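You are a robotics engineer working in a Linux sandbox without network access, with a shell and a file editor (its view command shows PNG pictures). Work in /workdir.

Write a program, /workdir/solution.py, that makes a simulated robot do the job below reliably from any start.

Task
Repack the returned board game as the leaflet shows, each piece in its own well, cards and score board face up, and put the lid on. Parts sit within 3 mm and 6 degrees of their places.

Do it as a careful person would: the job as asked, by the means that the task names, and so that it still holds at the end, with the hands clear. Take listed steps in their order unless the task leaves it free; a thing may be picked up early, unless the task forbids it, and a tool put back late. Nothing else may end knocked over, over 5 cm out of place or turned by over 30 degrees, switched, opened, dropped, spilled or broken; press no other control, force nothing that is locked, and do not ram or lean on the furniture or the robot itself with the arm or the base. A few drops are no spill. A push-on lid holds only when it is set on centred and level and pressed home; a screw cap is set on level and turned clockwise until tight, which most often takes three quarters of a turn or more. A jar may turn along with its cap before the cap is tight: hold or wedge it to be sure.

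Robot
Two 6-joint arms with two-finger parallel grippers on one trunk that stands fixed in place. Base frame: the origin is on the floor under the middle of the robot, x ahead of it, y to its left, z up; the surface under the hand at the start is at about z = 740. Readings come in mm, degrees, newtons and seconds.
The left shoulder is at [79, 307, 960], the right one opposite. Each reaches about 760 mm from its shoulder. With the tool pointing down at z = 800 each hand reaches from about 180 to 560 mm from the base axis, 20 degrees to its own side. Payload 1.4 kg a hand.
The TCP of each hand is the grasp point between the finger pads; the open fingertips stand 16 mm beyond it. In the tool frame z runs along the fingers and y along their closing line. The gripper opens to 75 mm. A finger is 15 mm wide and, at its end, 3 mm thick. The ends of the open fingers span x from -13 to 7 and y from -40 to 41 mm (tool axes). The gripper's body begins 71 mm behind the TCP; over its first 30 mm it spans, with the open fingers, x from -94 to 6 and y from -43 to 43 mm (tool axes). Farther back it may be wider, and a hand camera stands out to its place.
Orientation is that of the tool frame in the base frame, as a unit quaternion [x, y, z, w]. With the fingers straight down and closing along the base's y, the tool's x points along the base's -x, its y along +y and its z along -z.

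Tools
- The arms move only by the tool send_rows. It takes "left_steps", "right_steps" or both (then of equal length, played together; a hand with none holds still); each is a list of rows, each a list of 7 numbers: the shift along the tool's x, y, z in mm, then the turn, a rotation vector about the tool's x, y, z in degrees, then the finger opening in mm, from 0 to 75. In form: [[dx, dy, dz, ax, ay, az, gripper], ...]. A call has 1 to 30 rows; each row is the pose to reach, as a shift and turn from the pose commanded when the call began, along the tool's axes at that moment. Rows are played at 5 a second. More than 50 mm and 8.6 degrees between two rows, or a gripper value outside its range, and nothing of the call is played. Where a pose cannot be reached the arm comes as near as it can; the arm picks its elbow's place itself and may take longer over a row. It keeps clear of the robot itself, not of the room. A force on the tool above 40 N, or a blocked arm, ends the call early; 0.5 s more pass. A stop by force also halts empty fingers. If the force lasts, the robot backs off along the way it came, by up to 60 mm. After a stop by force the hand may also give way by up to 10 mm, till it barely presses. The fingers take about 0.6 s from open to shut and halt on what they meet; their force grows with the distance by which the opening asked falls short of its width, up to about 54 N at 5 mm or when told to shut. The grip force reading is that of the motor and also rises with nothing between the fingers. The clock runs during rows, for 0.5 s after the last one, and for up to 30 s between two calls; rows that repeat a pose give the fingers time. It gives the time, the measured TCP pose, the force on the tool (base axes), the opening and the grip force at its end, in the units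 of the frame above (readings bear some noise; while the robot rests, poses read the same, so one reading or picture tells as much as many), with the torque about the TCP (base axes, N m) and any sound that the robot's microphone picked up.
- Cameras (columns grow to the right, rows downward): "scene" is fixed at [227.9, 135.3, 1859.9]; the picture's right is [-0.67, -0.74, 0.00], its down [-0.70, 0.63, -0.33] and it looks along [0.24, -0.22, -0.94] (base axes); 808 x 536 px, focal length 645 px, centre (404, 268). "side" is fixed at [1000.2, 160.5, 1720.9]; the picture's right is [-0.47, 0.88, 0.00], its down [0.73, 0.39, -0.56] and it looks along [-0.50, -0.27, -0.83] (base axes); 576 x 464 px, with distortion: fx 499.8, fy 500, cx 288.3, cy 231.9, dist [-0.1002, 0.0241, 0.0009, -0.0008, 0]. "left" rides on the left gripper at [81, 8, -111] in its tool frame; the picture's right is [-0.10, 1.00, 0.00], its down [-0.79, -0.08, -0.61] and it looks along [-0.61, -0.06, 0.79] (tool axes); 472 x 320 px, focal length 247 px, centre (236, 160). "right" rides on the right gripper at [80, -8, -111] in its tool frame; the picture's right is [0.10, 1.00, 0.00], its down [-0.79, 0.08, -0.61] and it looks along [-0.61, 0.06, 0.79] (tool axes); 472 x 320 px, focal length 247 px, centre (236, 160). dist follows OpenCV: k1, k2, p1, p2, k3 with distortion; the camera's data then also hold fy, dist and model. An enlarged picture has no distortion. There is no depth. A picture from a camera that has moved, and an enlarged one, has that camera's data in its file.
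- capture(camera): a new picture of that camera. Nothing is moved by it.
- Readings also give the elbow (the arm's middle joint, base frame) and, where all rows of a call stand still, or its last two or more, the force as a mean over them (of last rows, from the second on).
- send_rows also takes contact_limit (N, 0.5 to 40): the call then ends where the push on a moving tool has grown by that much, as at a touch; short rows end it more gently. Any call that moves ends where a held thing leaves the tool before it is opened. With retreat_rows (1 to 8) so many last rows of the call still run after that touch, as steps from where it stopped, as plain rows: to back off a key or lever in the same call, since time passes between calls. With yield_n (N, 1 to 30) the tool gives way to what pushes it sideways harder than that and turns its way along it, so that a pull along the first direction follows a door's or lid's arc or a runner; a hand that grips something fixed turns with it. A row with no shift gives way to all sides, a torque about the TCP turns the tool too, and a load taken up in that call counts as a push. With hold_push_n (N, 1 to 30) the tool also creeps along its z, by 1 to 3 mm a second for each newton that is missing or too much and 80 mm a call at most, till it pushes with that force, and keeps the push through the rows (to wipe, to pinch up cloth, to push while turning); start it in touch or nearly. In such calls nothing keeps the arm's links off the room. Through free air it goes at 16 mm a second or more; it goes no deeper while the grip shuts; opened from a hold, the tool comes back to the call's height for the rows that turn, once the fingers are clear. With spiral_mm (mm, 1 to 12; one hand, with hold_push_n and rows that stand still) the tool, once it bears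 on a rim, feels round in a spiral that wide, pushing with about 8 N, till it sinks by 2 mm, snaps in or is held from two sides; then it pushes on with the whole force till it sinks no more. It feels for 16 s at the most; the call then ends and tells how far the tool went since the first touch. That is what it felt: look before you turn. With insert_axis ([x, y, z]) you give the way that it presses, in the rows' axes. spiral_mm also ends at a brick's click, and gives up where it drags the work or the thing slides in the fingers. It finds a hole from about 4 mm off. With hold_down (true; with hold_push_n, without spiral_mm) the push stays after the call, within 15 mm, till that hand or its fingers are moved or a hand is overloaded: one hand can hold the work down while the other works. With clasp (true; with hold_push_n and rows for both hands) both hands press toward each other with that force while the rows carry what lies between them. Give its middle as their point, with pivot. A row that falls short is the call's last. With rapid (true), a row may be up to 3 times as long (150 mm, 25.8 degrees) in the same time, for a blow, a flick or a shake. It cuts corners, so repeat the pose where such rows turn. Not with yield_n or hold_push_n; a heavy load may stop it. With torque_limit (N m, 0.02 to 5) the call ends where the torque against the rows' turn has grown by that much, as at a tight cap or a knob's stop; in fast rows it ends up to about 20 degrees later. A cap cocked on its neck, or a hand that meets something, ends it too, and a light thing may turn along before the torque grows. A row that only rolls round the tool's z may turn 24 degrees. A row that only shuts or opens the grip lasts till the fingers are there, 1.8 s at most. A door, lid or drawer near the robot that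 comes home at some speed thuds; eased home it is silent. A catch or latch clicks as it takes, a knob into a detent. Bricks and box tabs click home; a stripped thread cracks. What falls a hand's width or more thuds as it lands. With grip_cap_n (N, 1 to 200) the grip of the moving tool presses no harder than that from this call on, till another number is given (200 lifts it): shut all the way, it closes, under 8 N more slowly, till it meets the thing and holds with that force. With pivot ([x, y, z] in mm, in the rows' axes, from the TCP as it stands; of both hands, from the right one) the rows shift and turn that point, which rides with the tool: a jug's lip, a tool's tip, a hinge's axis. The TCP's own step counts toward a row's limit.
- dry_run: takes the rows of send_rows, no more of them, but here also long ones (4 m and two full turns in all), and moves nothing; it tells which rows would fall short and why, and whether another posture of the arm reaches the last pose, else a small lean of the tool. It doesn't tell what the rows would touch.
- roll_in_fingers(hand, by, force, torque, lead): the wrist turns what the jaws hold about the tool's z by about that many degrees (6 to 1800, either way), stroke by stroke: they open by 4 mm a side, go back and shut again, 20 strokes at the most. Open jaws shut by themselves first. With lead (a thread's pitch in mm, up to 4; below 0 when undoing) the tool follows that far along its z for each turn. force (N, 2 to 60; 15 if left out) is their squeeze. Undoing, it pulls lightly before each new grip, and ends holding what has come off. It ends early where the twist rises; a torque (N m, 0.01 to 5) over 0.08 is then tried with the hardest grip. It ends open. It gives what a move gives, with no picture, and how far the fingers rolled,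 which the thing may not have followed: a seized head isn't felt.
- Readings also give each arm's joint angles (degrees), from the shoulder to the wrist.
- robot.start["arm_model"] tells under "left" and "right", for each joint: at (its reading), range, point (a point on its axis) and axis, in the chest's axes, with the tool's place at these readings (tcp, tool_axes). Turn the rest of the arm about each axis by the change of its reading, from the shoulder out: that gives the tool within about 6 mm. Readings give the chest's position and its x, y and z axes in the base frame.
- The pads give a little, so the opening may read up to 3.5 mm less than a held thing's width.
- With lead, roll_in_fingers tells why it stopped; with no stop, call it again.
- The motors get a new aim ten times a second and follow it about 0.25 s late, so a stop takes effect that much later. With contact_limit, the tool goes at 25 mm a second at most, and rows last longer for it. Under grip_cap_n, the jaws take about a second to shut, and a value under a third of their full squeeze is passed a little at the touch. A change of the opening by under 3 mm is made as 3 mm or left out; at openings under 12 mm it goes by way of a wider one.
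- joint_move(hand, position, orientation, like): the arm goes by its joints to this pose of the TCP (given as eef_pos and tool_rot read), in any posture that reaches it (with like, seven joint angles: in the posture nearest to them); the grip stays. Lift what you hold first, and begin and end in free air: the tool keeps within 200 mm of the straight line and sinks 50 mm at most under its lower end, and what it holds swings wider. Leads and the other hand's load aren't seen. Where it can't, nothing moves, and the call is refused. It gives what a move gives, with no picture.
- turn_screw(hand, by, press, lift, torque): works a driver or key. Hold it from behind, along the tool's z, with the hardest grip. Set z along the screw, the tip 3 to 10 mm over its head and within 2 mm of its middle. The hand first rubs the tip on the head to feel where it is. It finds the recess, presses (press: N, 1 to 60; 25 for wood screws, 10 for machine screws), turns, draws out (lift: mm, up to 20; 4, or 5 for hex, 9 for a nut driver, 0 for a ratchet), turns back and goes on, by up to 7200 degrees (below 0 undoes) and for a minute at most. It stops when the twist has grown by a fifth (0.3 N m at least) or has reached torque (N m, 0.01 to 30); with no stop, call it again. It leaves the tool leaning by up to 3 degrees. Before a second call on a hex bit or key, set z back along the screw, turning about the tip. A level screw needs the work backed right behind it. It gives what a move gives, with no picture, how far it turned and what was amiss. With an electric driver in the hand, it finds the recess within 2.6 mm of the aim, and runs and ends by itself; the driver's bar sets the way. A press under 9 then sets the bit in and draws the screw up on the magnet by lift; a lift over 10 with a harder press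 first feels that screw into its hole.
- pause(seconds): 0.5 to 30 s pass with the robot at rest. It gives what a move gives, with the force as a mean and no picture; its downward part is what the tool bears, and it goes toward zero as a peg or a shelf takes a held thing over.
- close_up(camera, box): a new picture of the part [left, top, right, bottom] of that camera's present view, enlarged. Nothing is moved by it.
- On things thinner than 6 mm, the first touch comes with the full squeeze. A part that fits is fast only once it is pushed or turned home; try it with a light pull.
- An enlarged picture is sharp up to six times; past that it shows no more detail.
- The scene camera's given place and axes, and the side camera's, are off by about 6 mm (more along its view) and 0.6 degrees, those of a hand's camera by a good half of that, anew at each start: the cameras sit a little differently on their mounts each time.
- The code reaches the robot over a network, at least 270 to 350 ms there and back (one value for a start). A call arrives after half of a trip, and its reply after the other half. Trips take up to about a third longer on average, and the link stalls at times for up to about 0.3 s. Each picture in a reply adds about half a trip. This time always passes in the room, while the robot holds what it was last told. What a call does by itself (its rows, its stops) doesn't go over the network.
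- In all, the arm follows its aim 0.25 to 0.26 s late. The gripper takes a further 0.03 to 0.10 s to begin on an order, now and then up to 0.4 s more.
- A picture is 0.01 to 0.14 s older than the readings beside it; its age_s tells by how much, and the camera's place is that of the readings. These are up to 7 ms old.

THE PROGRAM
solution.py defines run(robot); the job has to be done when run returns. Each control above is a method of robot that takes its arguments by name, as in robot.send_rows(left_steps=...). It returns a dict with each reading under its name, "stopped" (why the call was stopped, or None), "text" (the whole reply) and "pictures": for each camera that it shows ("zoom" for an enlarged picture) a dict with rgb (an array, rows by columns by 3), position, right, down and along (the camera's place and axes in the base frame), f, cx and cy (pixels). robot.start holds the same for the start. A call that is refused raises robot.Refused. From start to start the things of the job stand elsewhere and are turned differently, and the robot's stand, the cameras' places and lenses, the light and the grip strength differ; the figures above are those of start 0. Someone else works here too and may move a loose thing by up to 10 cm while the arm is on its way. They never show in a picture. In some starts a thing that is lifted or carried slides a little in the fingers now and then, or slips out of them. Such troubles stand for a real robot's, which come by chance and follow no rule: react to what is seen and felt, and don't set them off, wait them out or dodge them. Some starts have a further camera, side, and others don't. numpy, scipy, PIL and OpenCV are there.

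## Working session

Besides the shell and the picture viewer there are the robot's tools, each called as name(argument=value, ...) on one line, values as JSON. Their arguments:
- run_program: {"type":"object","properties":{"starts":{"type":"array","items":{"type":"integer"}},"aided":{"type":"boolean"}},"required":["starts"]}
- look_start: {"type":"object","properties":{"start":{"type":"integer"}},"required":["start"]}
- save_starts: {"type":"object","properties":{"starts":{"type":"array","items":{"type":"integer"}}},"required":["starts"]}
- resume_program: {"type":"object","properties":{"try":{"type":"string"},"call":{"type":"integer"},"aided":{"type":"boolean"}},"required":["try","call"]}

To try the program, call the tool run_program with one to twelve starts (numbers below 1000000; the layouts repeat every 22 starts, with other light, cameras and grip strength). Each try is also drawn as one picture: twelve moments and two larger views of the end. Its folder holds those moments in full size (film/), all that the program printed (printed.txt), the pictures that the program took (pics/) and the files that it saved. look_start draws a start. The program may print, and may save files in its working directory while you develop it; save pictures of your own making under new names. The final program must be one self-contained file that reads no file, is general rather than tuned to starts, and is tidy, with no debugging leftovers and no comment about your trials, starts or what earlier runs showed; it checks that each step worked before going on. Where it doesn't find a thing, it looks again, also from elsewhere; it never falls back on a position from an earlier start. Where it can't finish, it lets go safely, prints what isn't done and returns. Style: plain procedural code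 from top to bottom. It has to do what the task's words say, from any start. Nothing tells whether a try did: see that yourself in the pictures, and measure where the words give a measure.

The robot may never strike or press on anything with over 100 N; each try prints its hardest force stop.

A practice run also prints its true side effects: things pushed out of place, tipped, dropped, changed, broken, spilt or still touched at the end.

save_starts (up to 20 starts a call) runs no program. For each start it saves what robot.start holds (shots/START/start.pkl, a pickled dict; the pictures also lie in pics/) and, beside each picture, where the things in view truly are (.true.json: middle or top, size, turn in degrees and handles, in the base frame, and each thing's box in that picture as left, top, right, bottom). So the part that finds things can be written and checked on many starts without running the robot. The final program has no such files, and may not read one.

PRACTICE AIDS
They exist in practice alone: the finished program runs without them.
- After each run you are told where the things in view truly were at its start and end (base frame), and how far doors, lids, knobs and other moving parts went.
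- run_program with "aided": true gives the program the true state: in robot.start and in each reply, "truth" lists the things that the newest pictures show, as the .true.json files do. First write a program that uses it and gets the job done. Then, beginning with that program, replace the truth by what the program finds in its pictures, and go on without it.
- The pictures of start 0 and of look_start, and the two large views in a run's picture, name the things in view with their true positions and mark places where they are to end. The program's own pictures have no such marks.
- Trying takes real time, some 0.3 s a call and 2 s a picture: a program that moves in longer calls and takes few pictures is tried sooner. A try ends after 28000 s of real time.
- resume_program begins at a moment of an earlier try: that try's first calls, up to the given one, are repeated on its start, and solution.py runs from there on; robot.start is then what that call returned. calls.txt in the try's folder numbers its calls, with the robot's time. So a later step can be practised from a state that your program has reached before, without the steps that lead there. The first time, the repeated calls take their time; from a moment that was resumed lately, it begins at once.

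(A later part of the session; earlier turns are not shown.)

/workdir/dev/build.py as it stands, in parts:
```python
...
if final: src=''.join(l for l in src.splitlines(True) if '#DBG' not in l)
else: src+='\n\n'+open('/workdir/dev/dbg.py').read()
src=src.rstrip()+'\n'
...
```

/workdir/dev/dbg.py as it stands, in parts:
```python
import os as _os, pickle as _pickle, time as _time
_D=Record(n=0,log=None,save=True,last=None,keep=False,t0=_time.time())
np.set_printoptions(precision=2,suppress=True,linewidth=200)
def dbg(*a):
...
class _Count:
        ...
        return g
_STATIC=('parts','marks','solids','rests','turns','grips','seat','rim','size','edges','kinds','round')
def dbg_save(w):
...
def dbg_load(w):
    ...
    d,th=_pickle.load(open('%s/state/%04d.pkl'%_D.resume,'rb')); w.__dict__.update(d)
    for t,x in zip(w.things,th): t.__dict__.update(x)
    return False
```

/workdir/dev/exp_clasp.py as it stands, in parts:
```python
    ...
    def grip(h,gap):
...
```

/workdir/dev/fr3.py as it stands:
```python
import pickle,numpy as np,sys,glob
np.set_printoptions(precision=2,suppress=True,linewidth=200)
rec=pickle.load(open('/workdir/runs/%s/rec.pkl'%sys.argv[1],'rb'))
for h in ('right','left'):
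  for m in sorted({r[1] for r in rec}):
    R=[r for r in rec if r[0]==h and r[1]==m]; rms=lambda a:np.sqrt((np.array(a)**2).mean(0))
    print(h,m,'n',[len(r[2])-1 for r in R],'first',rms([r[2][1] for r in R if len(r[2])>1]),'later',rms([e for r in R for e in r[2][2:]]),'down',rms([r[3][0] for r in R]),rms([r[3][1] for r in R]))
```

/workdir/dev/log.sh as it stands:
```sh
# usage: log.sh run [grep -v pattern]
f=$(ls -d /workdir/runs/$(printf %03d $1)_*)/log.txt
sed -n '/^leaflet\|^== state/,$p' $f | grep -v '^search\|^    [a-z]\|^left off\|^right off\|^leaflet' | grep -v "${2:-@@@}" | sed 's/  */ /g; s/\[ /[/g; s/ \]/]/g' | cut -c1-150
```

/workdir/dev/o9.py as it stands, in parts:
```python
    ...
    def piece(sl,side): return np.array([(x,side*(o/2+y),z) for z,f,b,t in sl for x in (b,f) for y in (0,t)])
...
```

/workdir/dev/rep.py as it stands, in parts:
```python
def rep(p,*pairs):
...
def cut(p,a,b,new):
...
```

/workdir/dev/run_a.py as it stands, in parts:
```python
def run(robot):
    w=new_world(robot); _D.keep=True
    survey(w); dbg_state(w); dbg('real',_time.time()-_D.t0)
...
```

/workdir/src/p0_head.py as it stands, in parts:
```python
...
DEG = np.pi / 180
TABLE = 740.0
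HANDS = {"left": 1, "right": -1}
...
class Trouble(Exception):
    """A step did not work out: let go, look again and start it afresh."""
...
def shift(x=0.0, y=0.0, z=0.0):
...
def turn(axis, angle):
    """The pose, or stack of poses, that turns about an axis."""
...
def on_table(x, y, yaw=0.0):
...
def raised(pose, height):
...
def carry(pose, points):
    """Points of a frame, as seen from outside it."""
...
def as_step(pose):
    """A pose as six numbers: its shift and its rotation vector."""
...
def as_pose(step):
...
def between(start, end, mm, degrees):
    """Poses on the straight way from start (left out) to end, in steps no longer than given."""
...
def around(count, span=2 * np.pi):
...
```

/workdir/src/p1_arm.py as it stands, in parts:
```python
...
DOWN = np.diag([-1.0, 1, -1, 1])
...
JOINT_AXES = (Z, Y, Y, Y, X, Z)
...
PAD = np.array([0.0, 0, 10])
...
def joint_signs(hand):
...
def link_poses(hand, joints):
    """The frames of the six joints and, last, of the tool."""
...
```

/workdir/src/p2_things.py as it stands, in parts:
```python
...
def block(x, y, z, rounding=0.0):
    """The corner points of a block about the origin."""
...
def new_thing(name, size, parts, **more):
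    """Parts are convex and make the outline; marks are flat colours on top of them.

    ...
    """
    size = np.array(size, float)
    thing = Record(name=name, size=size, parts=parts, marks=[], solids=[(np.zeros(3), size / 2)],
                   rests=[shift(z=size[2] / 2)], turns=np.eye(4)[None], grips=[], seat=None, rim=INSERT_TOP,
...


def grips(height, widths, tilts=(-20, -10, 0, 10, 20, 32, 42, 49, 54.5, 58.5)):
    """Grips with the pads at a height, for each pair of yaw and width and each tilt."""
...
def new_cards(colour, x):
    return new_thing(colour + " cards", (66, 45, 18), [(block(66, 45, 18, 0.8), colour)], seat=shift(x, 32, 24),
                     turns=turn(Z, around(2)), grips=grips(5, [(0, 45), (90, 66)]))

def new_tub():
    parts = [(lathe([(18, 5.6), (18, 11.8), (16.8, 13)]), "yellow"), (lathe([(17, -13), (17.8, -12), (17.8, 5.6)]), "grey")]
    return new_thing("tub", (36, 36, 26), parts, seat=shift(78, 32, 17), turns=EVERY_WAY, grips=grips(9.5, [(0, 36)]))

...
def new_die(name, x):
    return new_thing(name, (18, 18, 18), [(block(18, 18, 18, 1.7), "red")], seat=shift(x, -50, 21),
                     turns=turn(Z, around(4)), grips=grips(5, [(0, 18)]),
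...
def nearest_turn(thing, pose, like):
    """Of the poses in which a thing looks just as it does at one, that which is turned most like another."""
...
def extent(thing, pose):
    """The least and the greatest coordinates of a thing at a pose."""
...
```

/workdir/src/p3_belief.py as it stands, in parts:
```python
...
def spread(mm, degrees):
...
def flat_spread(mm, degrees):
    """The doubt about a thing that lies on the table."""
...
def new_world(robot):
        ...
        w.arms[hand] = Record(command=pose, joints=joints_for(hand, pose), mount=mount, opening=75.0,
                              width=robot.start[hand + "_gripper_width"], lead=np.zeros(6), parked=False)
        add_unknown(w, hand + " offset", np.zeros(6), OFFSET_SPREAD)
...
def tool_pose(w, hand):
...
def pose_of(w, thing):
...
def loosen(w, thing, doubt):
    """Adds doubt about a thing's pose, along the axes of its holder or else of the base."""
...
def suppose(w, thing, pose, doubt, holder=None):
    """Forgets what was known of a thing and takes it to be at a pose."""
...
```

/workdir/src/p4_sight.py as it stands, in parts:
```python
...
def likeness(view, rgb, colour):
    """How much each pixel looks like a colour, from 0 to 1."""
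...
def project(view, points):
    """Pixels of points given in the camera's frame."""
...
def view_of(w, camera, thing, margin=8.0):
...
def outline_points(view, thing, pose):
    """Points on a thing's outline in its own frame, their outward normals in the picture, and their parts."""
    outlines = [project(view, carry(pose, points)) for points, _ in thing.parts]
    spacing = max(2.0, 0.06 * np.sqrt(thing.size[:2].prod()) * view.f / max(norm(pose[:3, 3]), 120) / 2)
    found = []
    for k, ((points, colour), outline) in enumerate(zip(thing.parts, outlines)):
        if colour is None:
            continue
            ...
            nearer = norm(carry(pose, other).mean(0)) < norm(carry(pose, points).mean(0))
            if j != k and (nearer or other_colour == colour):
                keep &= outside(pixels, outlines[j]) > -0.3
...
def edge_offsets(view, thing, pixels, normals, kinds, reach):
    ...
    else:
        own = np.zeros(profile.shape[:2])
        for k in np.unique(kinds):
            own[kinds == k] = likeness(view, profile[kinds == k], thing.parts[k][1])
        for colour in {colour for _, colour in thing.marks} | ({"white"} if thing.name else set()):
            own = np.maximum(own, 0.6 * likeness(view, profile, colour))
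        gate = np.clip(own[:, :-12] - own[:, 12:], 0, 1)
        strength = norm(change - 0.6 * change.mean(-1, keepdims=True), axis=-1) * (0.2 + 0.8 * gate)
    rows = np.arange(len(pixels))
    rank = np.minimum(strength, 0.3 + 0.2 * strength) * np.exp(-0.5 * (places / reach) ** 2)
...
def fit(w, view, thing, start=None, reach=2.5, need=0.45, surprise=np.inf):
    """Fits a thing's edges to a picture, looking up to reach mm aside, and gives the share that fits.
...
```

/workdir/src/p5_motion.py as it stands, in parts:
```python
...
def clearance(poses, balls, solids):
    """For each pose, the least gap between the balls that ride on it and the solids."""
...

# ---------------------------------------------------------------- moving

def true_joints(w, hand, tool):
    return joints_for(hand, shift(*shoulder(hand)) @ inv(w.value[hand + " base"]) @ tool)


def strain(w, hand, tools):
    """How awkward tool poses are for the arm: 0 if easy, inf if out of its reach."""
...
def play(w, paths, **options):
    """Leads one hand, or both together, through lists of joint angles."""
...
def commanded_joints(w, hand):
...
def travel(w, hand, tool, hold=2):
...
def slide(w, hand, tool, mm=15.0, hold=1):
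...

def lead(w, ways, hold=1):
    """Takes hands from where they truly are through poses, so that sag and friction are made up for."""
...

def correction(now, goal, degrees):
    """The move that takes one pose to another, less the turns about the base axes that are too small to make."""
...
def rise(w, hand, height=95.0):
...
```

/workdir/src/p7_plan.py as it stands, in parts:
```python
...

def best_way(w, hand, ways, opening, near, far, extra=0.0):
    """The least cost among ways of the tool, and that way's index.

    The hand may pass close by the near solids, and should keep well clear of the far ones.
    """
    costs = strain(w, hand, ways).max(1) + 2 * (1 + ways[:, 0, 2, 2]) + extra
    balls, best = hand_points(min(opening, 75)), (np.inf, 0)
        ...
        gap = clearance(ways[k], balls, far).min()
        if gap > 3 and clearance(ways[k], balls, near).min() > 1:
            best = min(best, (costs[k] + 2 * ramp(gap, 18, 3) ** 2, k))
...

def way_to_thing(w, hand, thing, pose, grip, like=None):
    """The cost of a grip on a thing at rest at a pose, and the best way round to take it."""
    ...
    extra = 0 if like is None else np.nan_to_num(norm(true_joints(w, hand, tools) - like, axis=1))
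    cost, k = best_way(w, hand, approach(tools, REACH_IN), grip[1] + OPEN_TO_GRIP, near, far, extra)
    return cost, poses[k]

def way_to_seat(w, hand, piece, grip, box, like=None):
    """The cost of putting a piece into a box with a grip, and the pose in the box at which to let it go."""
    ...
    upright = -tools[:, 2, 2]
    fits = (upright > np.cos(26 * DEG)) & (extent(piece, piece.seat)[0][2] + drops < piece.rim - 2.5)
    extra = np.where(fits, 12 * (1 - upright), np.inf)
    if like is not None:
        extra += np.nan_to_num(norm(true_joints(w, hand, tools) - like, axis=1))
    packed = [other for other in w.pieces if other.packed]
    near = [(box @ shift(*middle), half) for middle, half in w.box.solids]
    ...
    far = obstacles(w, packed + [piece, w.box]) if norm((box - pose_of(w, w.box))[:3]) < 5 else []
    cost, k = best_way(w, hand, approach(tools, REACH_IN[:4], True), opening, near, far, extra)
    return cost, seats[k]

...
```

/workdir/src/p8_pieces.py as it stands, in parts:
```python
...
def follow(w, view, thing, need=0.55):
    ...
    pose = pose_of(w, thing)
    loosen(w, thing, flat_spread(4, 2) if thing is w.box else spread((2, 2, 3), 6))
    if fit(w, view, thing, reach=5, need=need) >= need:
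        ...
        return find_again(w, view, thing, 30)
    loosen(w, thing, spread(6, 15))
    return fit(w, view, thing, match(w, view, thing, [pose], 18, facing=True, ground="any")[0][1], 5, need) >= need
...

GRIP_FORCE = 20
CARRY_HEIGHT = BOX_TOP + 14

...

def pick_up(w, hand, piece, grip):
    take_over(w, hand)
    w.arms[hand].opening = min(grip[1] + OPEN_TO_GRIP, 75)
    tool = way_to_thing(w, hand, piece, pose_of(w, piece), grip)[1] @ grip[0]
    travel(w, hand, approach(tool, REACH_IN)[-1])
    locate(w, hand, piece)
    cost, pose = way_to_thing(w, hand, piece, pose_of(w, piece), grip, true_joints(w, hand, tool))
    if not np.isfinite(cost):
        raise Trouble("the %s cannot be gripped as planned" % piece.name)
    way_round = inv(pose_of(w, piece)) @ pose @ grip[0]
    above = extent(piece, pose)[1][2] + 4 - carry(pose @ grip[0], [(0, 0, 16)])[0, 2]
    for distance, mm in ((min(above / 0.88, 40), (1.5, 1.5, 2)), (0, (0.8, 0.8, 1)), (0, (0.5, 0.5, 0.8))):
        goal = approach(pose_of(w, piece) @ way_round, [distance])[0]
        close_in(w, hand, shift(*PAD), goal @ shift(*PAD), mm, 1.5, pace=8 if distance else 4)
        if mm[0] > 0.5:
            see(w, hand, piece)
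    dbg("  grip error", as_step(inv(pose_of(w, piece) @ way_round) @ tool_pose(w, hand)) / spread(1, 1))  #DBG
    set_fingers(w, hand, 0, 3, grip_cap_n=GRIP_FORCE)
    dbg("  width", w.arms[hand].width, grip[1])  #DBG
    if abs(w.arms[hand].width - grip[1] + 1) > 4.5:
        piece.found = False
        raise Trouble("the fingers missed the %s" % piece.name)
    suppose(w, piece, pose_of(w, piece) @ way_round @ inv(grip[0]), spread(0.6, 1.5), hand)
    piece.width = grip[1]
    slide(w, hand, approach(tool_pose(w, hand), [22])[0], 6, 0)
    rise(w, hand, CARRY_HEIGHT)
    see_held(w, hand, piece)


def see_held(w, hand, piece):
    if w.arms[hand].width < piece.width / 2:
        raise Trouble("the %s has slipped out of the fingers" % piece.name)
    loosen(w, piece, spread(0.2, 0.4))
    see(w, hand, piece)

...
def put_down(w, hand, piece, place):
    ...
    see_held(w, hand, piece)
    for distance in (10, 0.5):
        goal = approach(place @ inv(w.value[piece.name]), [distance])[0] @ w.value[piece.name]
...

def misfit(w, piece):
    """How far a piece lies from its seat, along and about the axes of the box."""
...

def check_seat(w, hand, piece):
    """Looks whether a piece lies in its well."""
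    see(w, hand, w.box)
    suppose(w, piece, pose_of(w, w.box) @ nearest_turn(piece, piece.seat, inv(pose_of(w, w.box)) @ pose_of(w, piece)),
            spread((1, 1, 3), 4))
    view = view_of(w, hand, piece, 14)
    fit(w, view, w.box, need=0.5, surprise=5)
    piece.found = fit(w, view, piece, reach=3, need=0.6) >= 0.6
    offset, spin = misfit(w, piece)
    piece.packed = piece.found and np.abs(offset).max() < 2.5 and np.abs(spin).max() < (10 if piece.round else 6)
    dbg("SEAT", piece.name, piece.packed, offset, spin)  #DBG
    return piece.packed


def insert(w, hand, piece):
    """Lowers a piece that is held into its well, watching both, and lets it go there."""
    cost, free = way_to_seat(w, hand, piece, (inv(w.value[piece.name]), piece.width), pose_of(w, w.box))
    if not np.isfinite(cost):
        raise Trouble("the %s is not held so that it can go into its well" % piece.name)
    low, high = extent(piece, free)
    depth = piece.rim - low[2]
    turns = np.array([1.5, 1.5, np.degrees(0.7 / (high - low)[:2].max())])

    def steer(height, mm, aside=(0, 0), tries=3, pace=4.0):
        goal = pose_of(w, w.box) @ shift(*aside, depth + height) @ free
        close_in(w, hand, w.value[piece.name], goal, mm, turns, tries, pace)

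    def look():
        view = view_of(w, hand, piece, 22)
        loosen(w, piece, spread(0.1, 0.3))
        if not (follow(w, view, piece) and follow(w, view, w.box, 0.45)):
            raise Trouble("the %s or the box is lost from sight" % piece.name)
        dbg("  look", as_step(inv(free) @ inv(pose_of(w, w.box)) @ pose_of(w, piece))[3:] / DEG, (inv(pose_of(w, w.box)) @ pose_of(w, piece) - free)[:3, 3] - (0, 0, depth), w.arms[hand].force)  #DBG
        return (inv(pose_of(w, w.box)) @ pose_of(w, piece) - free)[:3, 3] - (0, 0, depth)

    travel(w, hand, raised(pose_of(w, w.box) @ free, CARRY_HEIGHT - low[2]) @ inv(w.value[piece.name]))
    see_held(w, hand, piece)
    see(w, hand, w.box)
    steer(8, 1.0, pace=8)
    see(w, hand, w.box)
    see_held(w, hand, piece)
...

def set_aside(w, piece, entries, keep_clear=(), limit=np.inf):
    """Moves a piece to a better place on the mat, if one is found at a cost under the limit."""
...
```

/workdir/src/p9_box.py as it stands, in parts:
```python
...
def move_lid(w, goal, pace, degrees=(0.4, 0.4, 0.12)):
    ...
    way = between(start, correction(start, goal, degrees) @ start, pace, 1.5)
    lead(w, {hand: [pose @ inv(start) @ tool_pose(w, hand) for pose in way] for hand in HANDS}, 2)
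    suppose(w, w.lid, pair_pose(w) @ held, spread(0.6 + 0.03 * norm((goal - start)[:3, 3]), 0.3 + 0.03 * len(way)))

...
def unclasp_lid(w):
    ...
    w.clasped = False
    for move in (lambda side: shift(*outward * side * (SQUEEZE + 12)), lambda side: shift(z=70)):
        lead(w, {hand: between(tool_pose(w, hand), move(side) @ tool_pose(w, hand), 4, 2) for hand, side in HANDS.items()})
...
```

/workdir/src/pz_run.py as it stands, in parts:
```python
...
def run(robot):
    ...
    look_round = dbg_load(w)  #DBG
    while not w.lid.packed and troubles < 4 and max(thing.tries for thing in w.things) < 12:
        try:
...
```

View /workdir/v/a.png

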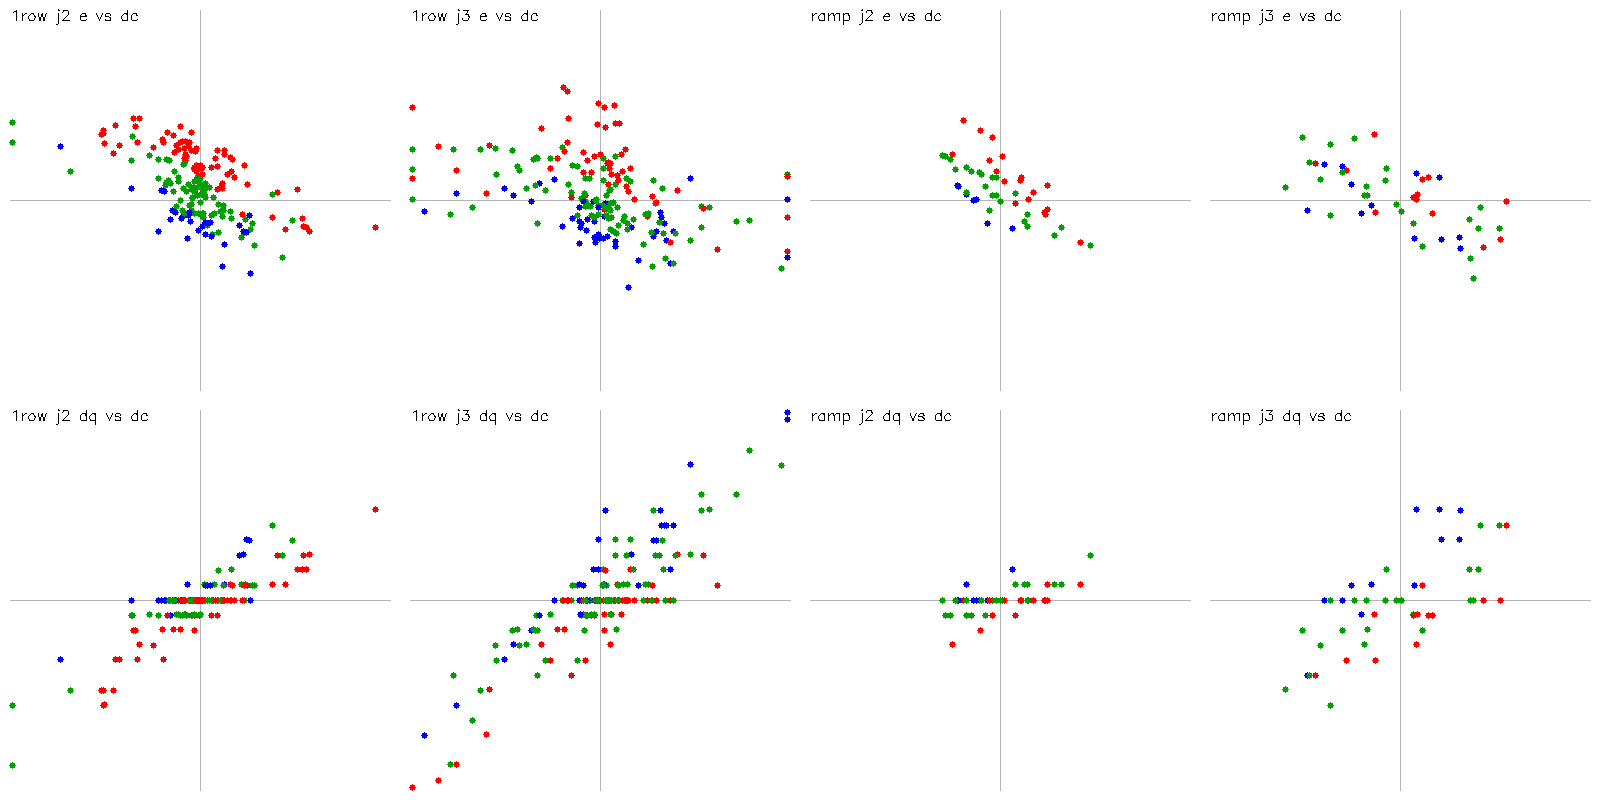

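```bash
cd /workdir && cat > dev/exp_fric.py <<'E'
FR=np.array([0.08,0.36,0.2,0.42,0.45,0.45])*DEG; F0=np.array([0,-0.05,-0.06,0.03,0,0])*DEG
def jmove(w,h,mv,hold=1):
    q=w.arms[h].joints; mv=np.array(list(mv)+list(mv[-1:])*hold)
    play(w,{h:list(q+mv+F0+np.clip(mv/(0.06*DEG),-1,1)*FR)})
def lead2(w,h,e,mode):
    T=tool_pose(w,h); now=true_joints(w,h,T)
    if mode=='B': return jmove(w,h,true_joints(w,h,np.array(between(T,shift(*e)@T,2,2)))-now)
    L=link_poses(h,now); p=L[-1][:3,3]; use=[0,1,3]
    J=np.stack([np.cross(L[j][:3,JOINT_AXES[j]],p-L[j][:3,3])*joint_signs(h)[j] for j in use],1)
    d=np.zeros(6); d[use]=np.linalg.solve(J,e)
    jmove(w,h,[d],{'F':1,'G':0,'H':3}[mode])
def run(robot):
    robot=_Count(robot); w=new_world(robot); rng=np.random.default_rng(1); rec=[]
    for h in HANDS: park(w,h)
    for h,P in (('right',on_table(345,30)@shift(z=100)@turn(Z,90*DEG)@DOWN),('left',on_table(280,-60)@shift(z=100)@turn(Z,-60*DEG)@turn(Y,-10*DEG)@DOWN)):
        for t in range(10):
          for mode in 'BFGH':
            travel(w,h,P,1)
            goal=shift(*rng.normal(0,1.5,3))@P
            errs=[]
            for k in range(6):
                e=(goal-tool_pose(w,h))[:3,3]; errs.append(e)
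                if (np.abs(e)<(0.45,0.45,0.9)).all(): break
                lead2(w,h,e,mode)
            d=[]
            for dz in (3,6):
                g=raised(goal,-dz); lead2(w,h,(g-tool_pose(w,h))[:3,3],mode); d.append((tool_pose(w,h)-g)[:3,3])
            rec.append((h,mode,errs,d,as_step(inv(P)@tool_pose(w,h))[3:]/DEG))
        park(w,h)
    _pickle.dump(rec,open('rec.pkl','wb'))
E
sed -i 's/rms(\[r\[3\]\[1\] for r in R\]))/rms([r[3][1] for r in R]),rms([r[4] for r in R]))/' dev/fr3.py
python dev/build.py dev/exp_fric.py
```

```text
2103 lines
```

run_program(starts=[7])

```text
start 7: the program ran to its end; ended at 738 s after 552 calls; force stops 0; side effects: none; picture: runs/026_start7/film.png
truly, at the start (base frame, mm): blue game box middle [580.0, -120.0, 764.0], turned 167.0 degrees; game pawn middle [546.0, 90.0, 756.0], turned 152.0 degrees; game pawn middle [377.0, -43.0, 756.0], turned 109.0 degrees; game pawn middle [434.0, 143.0, 756.0], turned 149.0 degrees; game pawn middle [383.0, 257.0, 756.0], turned -129.0 degrees; game die middle [463.0, 36.0, 749.0], turned 137.0 degrees; game die middle [408.0, -157.0, 749.0], turned -93.0 degrees; sand timer middle [515.0, 17.0, 775.0], turned 14.0 degrees; token tub middle [382.0, 142.0, 753.0], turned 11.0 degrees; card pack middle [662.0, 82.0, 749.0], turned -130.0 degrees; card pack middle [520.0, 385.0, 749.0], turned 15.0 degrees; score board middle [302.0, -349.0, 746.0], turned -73.0 degrees; picture lid middle [579.0, -392.0, 756.0], turned -84.0 degrees
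truly, at the end (base frame, mm): blue game box middle [580.0, -120.0, 764.0], turned 167.0 degrees; game pawn middle [546.0, 90.0, 756.0], turned 152.0 degrees; game pawn middle [377.0, -43.0, 756.0], turned 109.0 degrees; game pawn middle [434.0, 143.0, 756.0], turned 149.0 degrees; game pawn middle [383.0, 257.0, 756.0], turned -129.0 degrees; game die middle [463.0, 36.0, 749.0], turned 137.0 degrees; game die middle [408.0, -157.0, 749.0], turned -93.0 degrees; sand timer middle [515.0, 17.0, 775.0], turned 14.0 degrees; token tub middle [382.0, 142.0, 753.0], turned 11.0 degrees; card pack middle [662.0, 82.0, 749.0], turned -130.0 degrees; card pack middle [520.0, 385.0, 749.0], turned 15.0 degrees; score board middle [302.0, -349.0, 746.0], turned -73.0 degrees; picture lid middle [579.0, -392.0, 756.0], turned -84.0 degrees
```

```bash
cd /workdir && python dev/fr3.py 026_start7
```

```text
right B n [5, 3, 5, 2, 1, 2, 5, 5, 5, 5] first [0.6  0.7  0.55] later [0.86 0.6  0.64] down [0.42 0.5  1.14] [0.52 0.5  0.77] [0.46 0.22 0.3 ]
right F n [2, 3, 5, 5, 2, 4, 2, 5, 5, 5] first [0.65 0.98 0.6 ] later [0.64 0.81 0.63] down [0.44 0.31 0.53] [0.54 0.65 0.58] [0.49 0.37 0.29]
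right G n [3, 3, 5, 5, 5, 2, 2, 5, 1, 2] first [0.83 0.93 0.86] later [0.65 0.63 0.66] down [0.32 0.53 0.61] [0.41 0.73 0.58] [0.44 0.55 0.43]
right H n [5, 1, 5, 0, 5, 2, 5, 5, 4, 5] first [1.01 1.03 0.75] later [0.62 0.78 0.85] down [0.46 0.56 0.72] [0.59 0.79 0.64] [0.52 0.43 0.37]
left B n [4, 5, 5, 2, 5, 3, 1, 5, 2, 1] first [1.02 1.09 0.71] later [0.65 0.65 0.64] down [0.96 1.14 0.78] [0.49 0.44 0.68] [0.31 0.59 0.41]
left F n [2, 2, 2, 2, 5, 4, 1, 5, 5, 5] first [1.46 0.72 0.88] later [0.79 0.49 0.61] down [0.49 0.5  0.79] [0.53 0.45 0.85] [0.29 0.76 0.27]
left G n [3, 2, 2, 4, 2, 4, 5, 5, 2, 5] first [0.72 0.57 1.14] later [0.69 0.65 0.79] down [0.46 0.31 0.69] [0.42 0.41 0.6 ] [0.31 0.82 0.27]
left H n [3, 5, 4, 3, 5, 1, 2, 3, 3, 5] first [0.69 0.83 1.13] later [0.46 0.65 0.55] down [0.28 0.46 0.52] [0.32 0.27 0.75] [0.3  0.61 0.28]
```

```bash
cd /workdir && python - <<'E'
import sys; sys.path.insert(0,'dev')
from rep import *
cut('src/p5_motion.py','def lead(','def correction(','''def lead(w, ways, hold=1, loaded=False):
    """Takes hands from where they truly are through poses, asking each joint for as much more as friction holds back.

    Loaded hands also keep the push that they have.
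    """
    paths = {}
    for hand, way in ways.items():
        arm = w.arms[hand]
        moves = true_joints(w, hand, np.array(way)) - true_joints(w, hand, tool_pose(w, hand))
        going = np.clip((moves - np.vstack([np.zeros((4, 6)), moves])[:len(way)]) / (0.06 * DEG), -1, 1)
        extra = going * FRICTION + (1 - np.abs(going)) * arm.extra * loaded
        path = list((commanded_joints(w, hand) - arm.extra if loaded else arm.joints + DROOP) + moves + extra)
        paths[hand], arm.extra = path + path[-1:] * hold, extra[-1]
    play(w, paths)


''')
rep('src/p5_motion.py','''# ---------------------------------------------------------------- moving

''','''# ---------------------------------------------------------------- moving

FRICTION = np.array([0.08, 0.36, 0.2, 0.42, 0.45, 0.45]) * DEG
DROOP = np.array([0, -0.05, -0.06, 0.03, 0, 0]) * DEG


''')
rep('src/p3_belief.py','lead=np.zeros(6), parked=False)','lead=np.zeros(6), extra=np.zeros(6),\n                              parked=False)')
rep('src/p2_things.py','seat=shift(x, 32, 24)','seat=shift(x, 32, 23)','seat=shift(78, 32, 17)','seat=shift(78, 32, 19)','seat=shift(x, -50, 21)','seat=shift(x, -50, 22)',
 '''                     turns=turn(Z, around(2)), grips=grips(5, [(0, 45), (90, 66)]))''',
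 '''                     lines=[(block(60.2, 39.2, 3.6, 1.8) * (1, 1, 0) + (0, 0, 9), "white")],
                     turns=turn(Z, around(2)), grips=grips(5, [(0, 45), (90, 66)]))''',
 'parts=parts, marks=[],','parts=parts, marks=[], lines=[],',
 'marks are flat colours on top of them.','marks are flat colours, and lines printed frames, on top of them.')
rep('src/p4_sight.py','''    outlines = [project(view, carry(pose, points)) for points, _ in thing.parts]
''','''    outlines = [project(view, carry(pose, points)) for points, _ in thing.parts + thing.lines]
    sharp = view.f / norm(pose[:3, 3]) > 2
''','''enumerate(zip(thing.parts, outlines)):
        if colour is None:''','''enumerate(zip(thing.parts + thing.lines * int(sharp), outlines)):
        if colour is None:''',
'''            if j != k and (nearer or''','''            if j != k < len(thing.parts) and (nearer or''',
'''        own = np.zeros(profile.shape[:2])
        for k in np.unique(kinds):
            own[kinds == k] = likeness(view, profile[kinds == k], thing.parts[k][1])
        for colour in {colour for _, colour in thing.marks} | ({"white"} if thing.name else set()):
            own = np.maximum(own, 0.6 * likeness(view, profile, colour))
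        gate = np.clip(own[:, :-12] - own[:, 12:], 0, 1)
        strength = norm(change - 0.6 * change.mean(-1, keepdims=True), axis=-1) * (0.2 + 0.8 * gate)
''','''        own, printed = np.zeros(profile.shape[:2]), kinds >= len(thing.parts)
        for k in np.unique(kinds[~printed]):
            own[kinds == k] = likeness(view, profile[kinds == k], thing.parts[k][1])
        for colour in {colour for _, colour in thing.marks} | ({"white"} if thing.name else set()):
            own = np.maximum(own, 0.6 * likeness(view, profile, colour))
        gate = np.clip(own[:, :-12] - own[:, 12:], 0, 1)
        strength = norm(change - 0.6 * change.mean(-1, keepdims=True), axis=-1) * (0.2 + 0.8 * gate)
        strength[printed] = -change[printed].mean(-1)
''')
rep('src/p7_plan.py','def best_way(w, hand, ways, opening, near, far, extra=0.0):','def best_way(w, hand, ways, opening, near, far, extra=0.0, slack=0.0):',
'''    The hand may pass close by the near solids, and should keep well clear of the far ones.
''','''    The hand may pass close by the near solids, and should keep well clear of the far ones.
    A plan that is under way is given some mm of slack.
''','if gap > 3 and clearance(ways[k], balls, near).min() > 1:','if gap > 3 - slack and clearance(ways[k], balls, near).min() > 1 - slack:',
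'def way_to_thing(w, hand, thing, pose, grip, like=None):','def way_to_thing(w, hand, thing, pose, grip, like=None, slack=0.0):',
'grip[1] + OPEN_TO_GRIP, near, far, extra)','grip[1] + OPEN_TO_GRIP, near, far, extra, slack)',
'def way_to_seat(w, hand, piece, grip, box, like=None):','def way_to_seat(w, hand, piece, grip, box, slack=0.0):',
'''    if like is not None:
        extra += np.nan_to_num(norm(true_joints(w, hand, tools) - like, axis=1))
''','','opening, near, far, extra)\n    return cost, seats[k]','opening, near, far, extra, slack)\n    return cost, seats[k]',
'upright > np.cos(26 * DEG)','upright > np.cos((26 + 4 * slack) * DEG)')
cut('src/p8_pieces.py','def pick_up(','def see_held(','''def pick_up(w, hand, piece, grip):
    take_over(w, hand)
    w.arms[hand].opening = min(grip[1] + OPEN_TO_GRIP, 75)
    tool = way_to_thing(w, hand, piece, pose_of(w, piece), grip)[1] @ grip[0]
    travel(w, hand, approach(tool, REACH_IN)[-1])
    locate(w, hand, piece)
    cost, pose = way_to_thing(w, hand, piece, pose_of(w, piece), grip, true_joints(w, hand, tool), SLACK)
    if not np.isfinite(cost):
        raise Trouble("the %s cannot be gripped as planned" % piece.name)
    way_round = inv(pose_of(w, piece)) @ pose
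    above = extent(piece, pose)[1][2] + 4 - carry(pose @ grip[0], [(0, 0, 16)])[0, 2]
    for distance, mm in ((min(above / 0.88, 40), 2.0), (0, 1.5), (0, 1.2)):
        goal = approach(pose_of(w, piece) @ way_round @ grip[0], [distance])[0]
        close_in(w, hand, shift(*PAD), goal @ shift(*PAD), mm, 1.5, pace=8 if distance else 4)
        if mm > 1.2:
            see(w, hand, piece)
    # The shutting fingers push the piece to their middle and turn it square with their pads.
    held = inv(tool_pose(w, hand)) @ pose_of(w, piece) @ way_round
    off = as_step(shift(*-PAD) @ held @ grip[0] @ shift(*PAD))
    dbg("  grip error", off / spread(1, 1))  #DBG
    held = shift(*PAD) @ as_pose(off * (1, 0, 1, 0, 1, 0)) @ shift(*-PAD) @ inv(grip[0])
    set_fingers(w, hand, 0, 3, grip_cap_n=GRIP_FORCE)
    dbg("  width", w.arms[hand].width, grip[1])  #DBG
    if abs(w.arms[hand].width - grip[1] + 1) > 4.5:
        piece.found = False
        raise Trouble("the fingers missed the %s" % piece.name)
    suppose(w, piece, tool_pose(w, hand) @ held, spread((1, 0.35, 1), (1, 2, 0.7)), hand)
    piece.width = grip[1]
    slide(w, hand, approach(tool_pose(w, hand), [22])[0], 6, 0)
    rise(w, hand, CARRY_HEIGHT)
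    see_held(w, hand, piece)


''')
rep('src/p8_pieces.py','loosen(w, piece, spread(0.2, 0.4))','loosen(w, piece, spread((0.3, 0.1, 0.3), (0.2, 1, 0.2)))',
'loosen(w, thing, flat_spread(4, 2) if thing is w.box else spread((2, 2, 3), 6))','loosen(w, thing, flat_spread(4, 2) if thing is w.box else spread((3, 0.5 if thing.holder else 3, 3), (2, 8, 2)))',
'loosen(w, thing, spread(6, 15))','loosen(w, thing, spread((6, 1, 6), (5, 20, 5)))','GRIP_FORCE = 20\n','GRIP_FORCE = 25\nSLACK = 2.5\n')
cut('src/p8_pieces.py','    for distance in (10, 0.5):','def misfit(','''    goal = approach(place @ inv(w.value[piece.name]), [7])[0] @ w.value[piece.name]
    close_in(w, hand, w.value[piece.name], goal, 1.5, 1.5, pace=8)
    touch_down(w, hand, piece)
    release(w, hand, piece, shift(*(pose_of(w, piece) - place)[:2, 3]) @ place, flat_spread(3, 4))
    piece.found = find_again(w, view_of(w, hand, piece, 24), piece, 22)


def touch_down(w, hand, piece):
    """Lowers the hand till the piece that it holds stands on the mat."""
    drop = extent(piece, pose_of(w, piece))[0][2] - TABLE + 2.5
    for _ in range(3):
        start = tool_pose(w, hand)
        lead(w, {hand: between(start, raised(start, -drop), 2, 2)})
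        dbg("  touch", drop, (start - tool_pose(w, hand))[2, 3], w.arms[hand].force)  #DBG
        if (start - tool_pose(w, hand))[2, 3] < drop - 1.5:
            return
        drop = 3.5


''')
cut('src/p8_pieces.py','def check_seat(','def set_aside(','''def check_seat(w, hand, piece):
    """Looks whether a piece lies in its well."""
    see(w, hand, w.box)
    view = view_of(w, hand, piece, 14)
    fit(w, view, w.box, need=0.5, surprise=5)
    seat = nearest_turn(piece, piece.seat, inv(pose_of(w, w.box)) @ pose_of(w, piece))
    suppose(w, piece, pose_of(w, w.box) @ seat, spread((1, 1, 0.7), (1, 1, 2)))
    piece.found = fit(w, view, piece, reach=3, need=0.6) >= 0.6
    offset, spin = misfit(w, piece)
    piece.packed = piece.found and np.abs(offset).max() < 2.5 and np.abs(spin[:2]).max() < 4
    dbg("SEAT", piece.name, piece.packed, offset, spin)  #DBG
    return piece.packed


def insert(w, hand, piece):
    """Lowers a piece that is held into its well, watching both, and lets it go there."""
    cost, free = way_to_seat(w, hand, piece, (inv(w.value[piece.name]), piece.width), pose_of(w, w.box), SLACK)
    if not np.isfinite(cost):
        raise Trouble("the %s is not held so that it can go into its well" % piece.name)
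    low, high = extent(piece, free)
    depth = piece.rim - low[2]
    turns = np.array([2, 2, np.degrees(1 / (high - low)[:2].max())]).clip(0.4)

    def steer(height, aside=(0, 0), mm=0.0, tries=1, pace=1.5):
        goal = pose_of(w, w.box) @ shift(*aside, depth + height) @ free
        close_in(w, hand, w.value[piece.name], goal, mm, turns, tries, pace)

    def look():
        """Where the piece is against the mouth of its well."""
        view = view_of(w, hand, piece, 22)
        loosen(w, piece, spread((0.2, 0.1, 0.2), (0.2, 1, 0.2)))
        if not (follow(w, view, piece) and follow(w, view, w.box, 0.45)):
            raise Trouble("the %s or the box is lost from sight" % piece.name)
        dbg("  look", as_step(inv(free) @ inv(pose_of(w, w.box)) @ pose_of(w, piece))[3:] / DEG, (inv(pose_of(w, w.box)) @ pose_of(w, piece) - free)[:3, 3] - (0, 0, depth), w.arms[hand].force)  #DBG
        return (inv(pose_of(w, w.box)) @ pose_of(w, piece) - free)[:3, 3] - (0, 0, depth)

    travel(w, hand, raised(pose_of(w, w.box) @ free, CARRY_HEIGHT - low[2]) @ inv(w.value[piece.name]))
    see_held(w, hand, piece)
    see(w, hand, w.box)
    steer(9, mm=2.0, tries=2, pace=8)
    see(w, hand, w.box)
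    see_held(w, hand, piece)
    toward = (inv(pose_of(w, w.box)) @ tool_pose(w, hand))[:2, 0]
    for aside in np.array([0, 0, 1.0, -1.0, 0, 2.0, -2.0])[:, None] * toward:
        for _ in range(3):
            steer(2.5, aside, (0.7, 0.7, 1.2), 3, 3)
            if np.abs(look()[:2] - aside).max() < 0.9:
                break
        for height in (-1, -5):
            steer(max(height, -depth - 1), aside)
        if look()[2] < -2.8:
            break
    else:
        raise Trouble("the %s does not go into its well" % piece.name)
    for _ in range(2):
        steer(-depth - 1, aside, (3, 3, 2.2), 1, 2)
    look()  #DBG
    release(w, hand, piece, pose_of(w, piece), spread(2, 4))
    if not check_seat(w, hand, piece):
        raise Trouble("the %s has not settled in its well" % piece.name)


''')
rep('src/p9_box.py','for hand in HANDS}, 2)\n    suppose(w, w.lid, pair_pose','for hand in HANDS}, 2, True)\n    suppose(w, w.lid, pair_pose',
'''    for move in (lambda side: shift(*outward * side * (SQUEEZE + 12)), lambda side: shift(z=70)):''','''    for move in (lambda side: shift(*outward * side * 14), lambda side: shift(z=70)):''')
rep('dev/dbg.py',"_STATIC=('parts',","_STATIC=('lines','parts',","keep=False","keep=True","    for t,x in zip(w.things,th): t.__dict__.update(x)\n","    for t,x in zip(w.things,th): t.__dict__.update(x)\n    for a in w.arms.values(): a.__dict__.setdefault('extra',np.zeros(6))\n")
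rep('src/pz_run.py','troubles < 4','troubles < 6')
E
python dev/build.py; sh dev/log.sh 21 | grep -B1 -m3 'state'
```

```text
2092 lines
== state 60
--
 fit 50 right first die f765 n149 share 0.97 step [0. 0.63 0.29] [0.13 0.11 0.36] chi 0.7 
== state 81
--
 fit 53 right box f247 n287 share 0.85 step [0.08 0.83 0.32] [0.02 0.02 0.38] chi 0.4 
== state 96
```

run_program(starts=[0])

```text
start 0: the program ran to its end; ended at 1120 s after 634 calls; force stops 0; side effects: none; picture: runs/027_start0/film.png
truly, at the start (base frame, mm): blue game box middle [520.0, -90.0, 764.0], turned -90.0 degrees; game pawn middle [540.0, 180.0, 756.0], turned 149.0 degrees; game pawn middle [454.0, 135.0, 756.0], turned -132.0 degrees; game pawn middle [630.0, 105.0, 756.0], turned -15.0 degrees; game pawn middle [590.0, 267.0, 756.0], turned -69.0 degrees; game die middle [345.0, -62.0, 749.0], turned 5.0 degrees; game die middle [477.0, -233.0, 749.0], turned -30.0 degrees; sand timer middle [536.0, 254.0, 775.0], turned -60.0 degrees; token tub middle [538.0, 127.0, 753.0], turned 75.0 degrees; card pack middle [653.0, -49.0, 749.0], turned 141.0 degrees; card pack middle [455.0, 295.0, 749.0], turned 108.0 degrees; score board middle [288.0, -284.0, 746.0], turned -58.0 degrees; picture lid middle [549.0, -427.0, 756.0], turned 106.0 degrees
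truly, at the end (base frame, mm): blue game box middle [312.0, -3.0, 764.0], turned 91.0 degrees; game pawn middle [356.0, -87.0, 761.0], turned -47.0 degrees; game pawn middle [454.0, 135.0, 756.0], turned -132.0 degrees; game pawn middle [630.0, 105.0, 756.0], turned -15.0 degrees; game pawn middle [590.0, 267.0, 756.0], turned -69.0 degrees; game die middle [362.0, 43.0, 762.0], turned 91.0 degrees; game die middle [360.0, 81.0, 762.0], turned 92.0 degrees; sand timer middle [328.0, 60.0, 761.0], turned -179.0 degrees; token tub middle [278.0, 75.0, 759.0], turned -73.0 degrees; card pack middle [281.0, -68.0, 763.0], turned -89.0 degrees; card pack middle [279.0, 11.0, 763.0], turned -89.0 degrees; score board middle [288.0, -284.0, 746.0], turned -58.0 degrees; picture lid middle [549.0, -427.0, 756.0], turned 106.0 degrees
Trouble: the green pawn is not where it was.
Trouble: not found: green pawn.
Trouble: not found: green pawn.
Trouble: not found: green pawn.
Trouble: not found: green pawn.
Trouble: not found: green pawn.
Not done: green pawn, red pawn, blue pawn, yellow pawn, score board, lid.
```

```bash
cd /workdir && sh dev/log.sh 27 ' fit \| again\| width\|== state' | sed -n '/PACK orange/,$p' | head -150
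```

```text
PACK orange cards inf None None t=227/109
STAGE orange cards 2.8 right [490. -120. 749.] t=227/109
 grip error [-1.08 -0.44 0.33 -0.22 -0.75 -0.78]
 touch 8.062363768983346 5.3539824219016054 [-4.1 -1.4 6.4]
PACK orange cards 0.0 right 0.0 t=271/126
 there timer 0.45
 grip error [0.35 0.84 -0.84 0.22 -0.26 0.43]
 look [0.48 -0.72 0.29] [-0.17 -0.12 1.78] [-0.3 -0.7 1.6]
 look [0.48 -0.72 0.27] [-0.75 0.39 -5.26] [-0.9 -0.4 5.3]
 look [0.49 -0.72 0.27] [-0.71 0.4 -5.32] [-0.9 -0.4 5.3]
SEAT orange cards True [-0.42 0.68 0.02] [-0.08 0.13 0.19] t=313/147
PACK purple cards 0.1 left 0.0 t=313/147
 grip error [-0.92 0.29 -0.64 0.53 -0.15 -0.81]
 look [-1.07 0. -0.23] [-0.29 -0.54 2.25] [-3.7 5.5 1.6]
 look [-1.21 0.15 -0.25] [0.53 0.24 -5.57] [-1. -0.3 1.5]
 look [-1.21 0.14 -0.25] [0.48 0.23 -5.71] [-1. -0.3 1.5]
SEAT purple cards True [0.45 0.28 0.41] [-0.01 -0.37 -0.04] t=365/170
PACK tub 0.4 left 10.0 t=365/170
 grip error [0.29 -0.55 -0.48 -0.76 0.41 -0.42]
 look [-0.84 -0.14 0.86] [1.12 -0.51 2.42] [-0.2 0.5 3.]
 look [-0.82 -0.28 1.15] [0.49 -0.85 2.32] [4.8 -4.6 -1.7]
 look [-0.89 -0.97 1.34] [-1.05 -0.96 -5.32] [-3.1 5.2 1.]
 look [-1.08 -1.34 1.31] [0.32 0.35 -13.96] [0.4 0. 4.2]
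SEAT tub True [0.49 0.43 0.16] [-0.19 -0.28 0.] t=420/197
PACK timer inf None None t=420/197
STAGE timer 1.4 left [410. 240. 751.] t=420/199
 grip error [0.45 0.38 -0.8 -0.36 0.74 -0.16]
 touch 8.54163491878262 8.231269652771402 [-3.6 -0.5 11.4]
 play left t=456 err [1.99 0.87 4.08] F [-8.2, -1.6, 17.0] 
 touch 3.5 0.7515807723505077 [-8.2 -1.6 17.]
PACK timer 0.0 left 0.0 t=462/216
 grip error [-0.21 -0.2 -0.13 0.16 1.11 0.44]
 look [0.15 1.39 -0.24] [0.21 -0.67 2.42] [-4.2 5.4 1.]
 look [0.13 1.31 -0.39] [0.54 -0.07 -6.17] [-0.6 -0.5 3.2]
 look [0.17 1.17 -0.34] [0.36 -0.15 -6.31] [-0.6 -0.5 3.2]
SEAT timer True [-1.16 0.09 -0.67] [-0. -0.98 -0.23] t=509/240
PACK first die 0.0 right 0.0 t=509/240
 grip error [-0.43 -0.71 -0.15 -0.67 0.09 -0.34]
 look [-0.2 -0.51 -0.28] [-1.36 -0.13 1.12] [1.1 0.7 1.7]
 look [-0.12 -0.73 -0.14] [-1.09 0.22 1.1] [-4.1 -6.2 0.1]
 look [-0.06 -0.57 -0.01] [-0.85 0.24 1.] [-3.1 -5.3 0.2]
 look [-0.2 -1. -0.11] [0.32 -0.42 -5.95] [1.9 2.6 2.6]
 look [-0.2 -0.97 -0.13] [0.28 -0.42 -5.87] [1.9 2.6 2.6]
SEAT first die True [-0.78 -0.72 0.26] [0.97 0.05 0.] t=559/265
PACK second die 0.2 right 10.0 t=559/265
 grip error [-0.19 -0.22 -0.75 -0.4 -0.92 0.72]
 look [-0.74 -0.29 -0.14] [-2.04 1.22 0.02] [-0.8 -0.2 2.7]
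 look [-0.7 -1.27 -0.06] [-1.09 0.28 1.93] [-5.2 -8.8 0.]
 look [-0.66 -2.13 -0.11] [-1.22 0.17 2.14] [-4.3 -6.1 0.1]
 look [-1.11 -0.04 -0.23] [-0.78 -0.31 -2.3] [-6.3 -8.6 6.2]
 look [-1.42 0.82 -0.67] [-1.32 -0.14 0.88] [4.3 6.7 -2.4]
 look [-1.26 2.69 -0.6] [-1.49 0.09 1.33] [-6. -7.4 0.]
 look [-1.79 1.32 -0.22] [-0.67 -0.79 2.03] [-0.2 1.5 1.2]
 look [-1.33 2.08 -0.47] [-2.95 1.05 -1.53] [-5.4 -6.8 5.4]
 look [-1.48 -0.51 -0.28] [-2.42 0.26 0.88] [6.2 9.4 -1.6]
 look [-1.56 0.24 -0.67] [-1.27 -0.34 3.23] [-5. -7.7 -0.2]
 look [-1.56 0.16 -0.71] [-2.33 0.51 -1.47] [-6.5 -7.4 6.1]
 look [-1.58 2.04 -0.84] [-0.69 -0.71 1.41] [-7.7 -10. 1.3]
 look [-1.86 1.46 -0.38] [-0.45 -0.06 2.39] [5.4 6.7 -2.3]
 look [-1.59 2.71 -0.48] [-0.96 0.37 1.75] [5.7 7.6 -2.7]
 look [-2.32 0.1 -0.16] [1.37 -0.83 -2.75] [-1.7 -1.3 1.9]
 look [-0.42 0.27 -0.09] [-1.66 -0.45 2.39] [-7.1 -8.4 0.7]
 look [-0.45 0.96 -0.19] [-1.67 -0.42 2.45] [-3.9 -4.1 1.3]
 look [-0.38 1.15 -0.07] [-1.04 -0.83 3.29] [-5.9 -8.9 0.4]
 look [-0.67 0.98 -0.29] [-0.31 -0.71 -4.22] [0.7 -0.5 4.9]
 look [-0.73 0.94 -0.32] [-0.2 -0.74 -4.27] [0.7 -0.5 4.9]
SEAT second die True [0.86 -0.12 0.23] [1.44 0.18 1.87] t=649/315
PACK green pawn 0.0 left 0.0 t=649/316
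 grip error [0.09 -0.73 -0.55 -0.29 0.75 0.55]
TROUBLE the green pawn is not where it was t=690/333
TROUBLE not found: green pawn t=780/375
TROUBLE not found: green pawn t=862/411
TROUBLE not found: green pawn t=947/447
TROUBLE not found: green pawn t=1031/485
TROUBLE not found: green pawn t=1114/521
```

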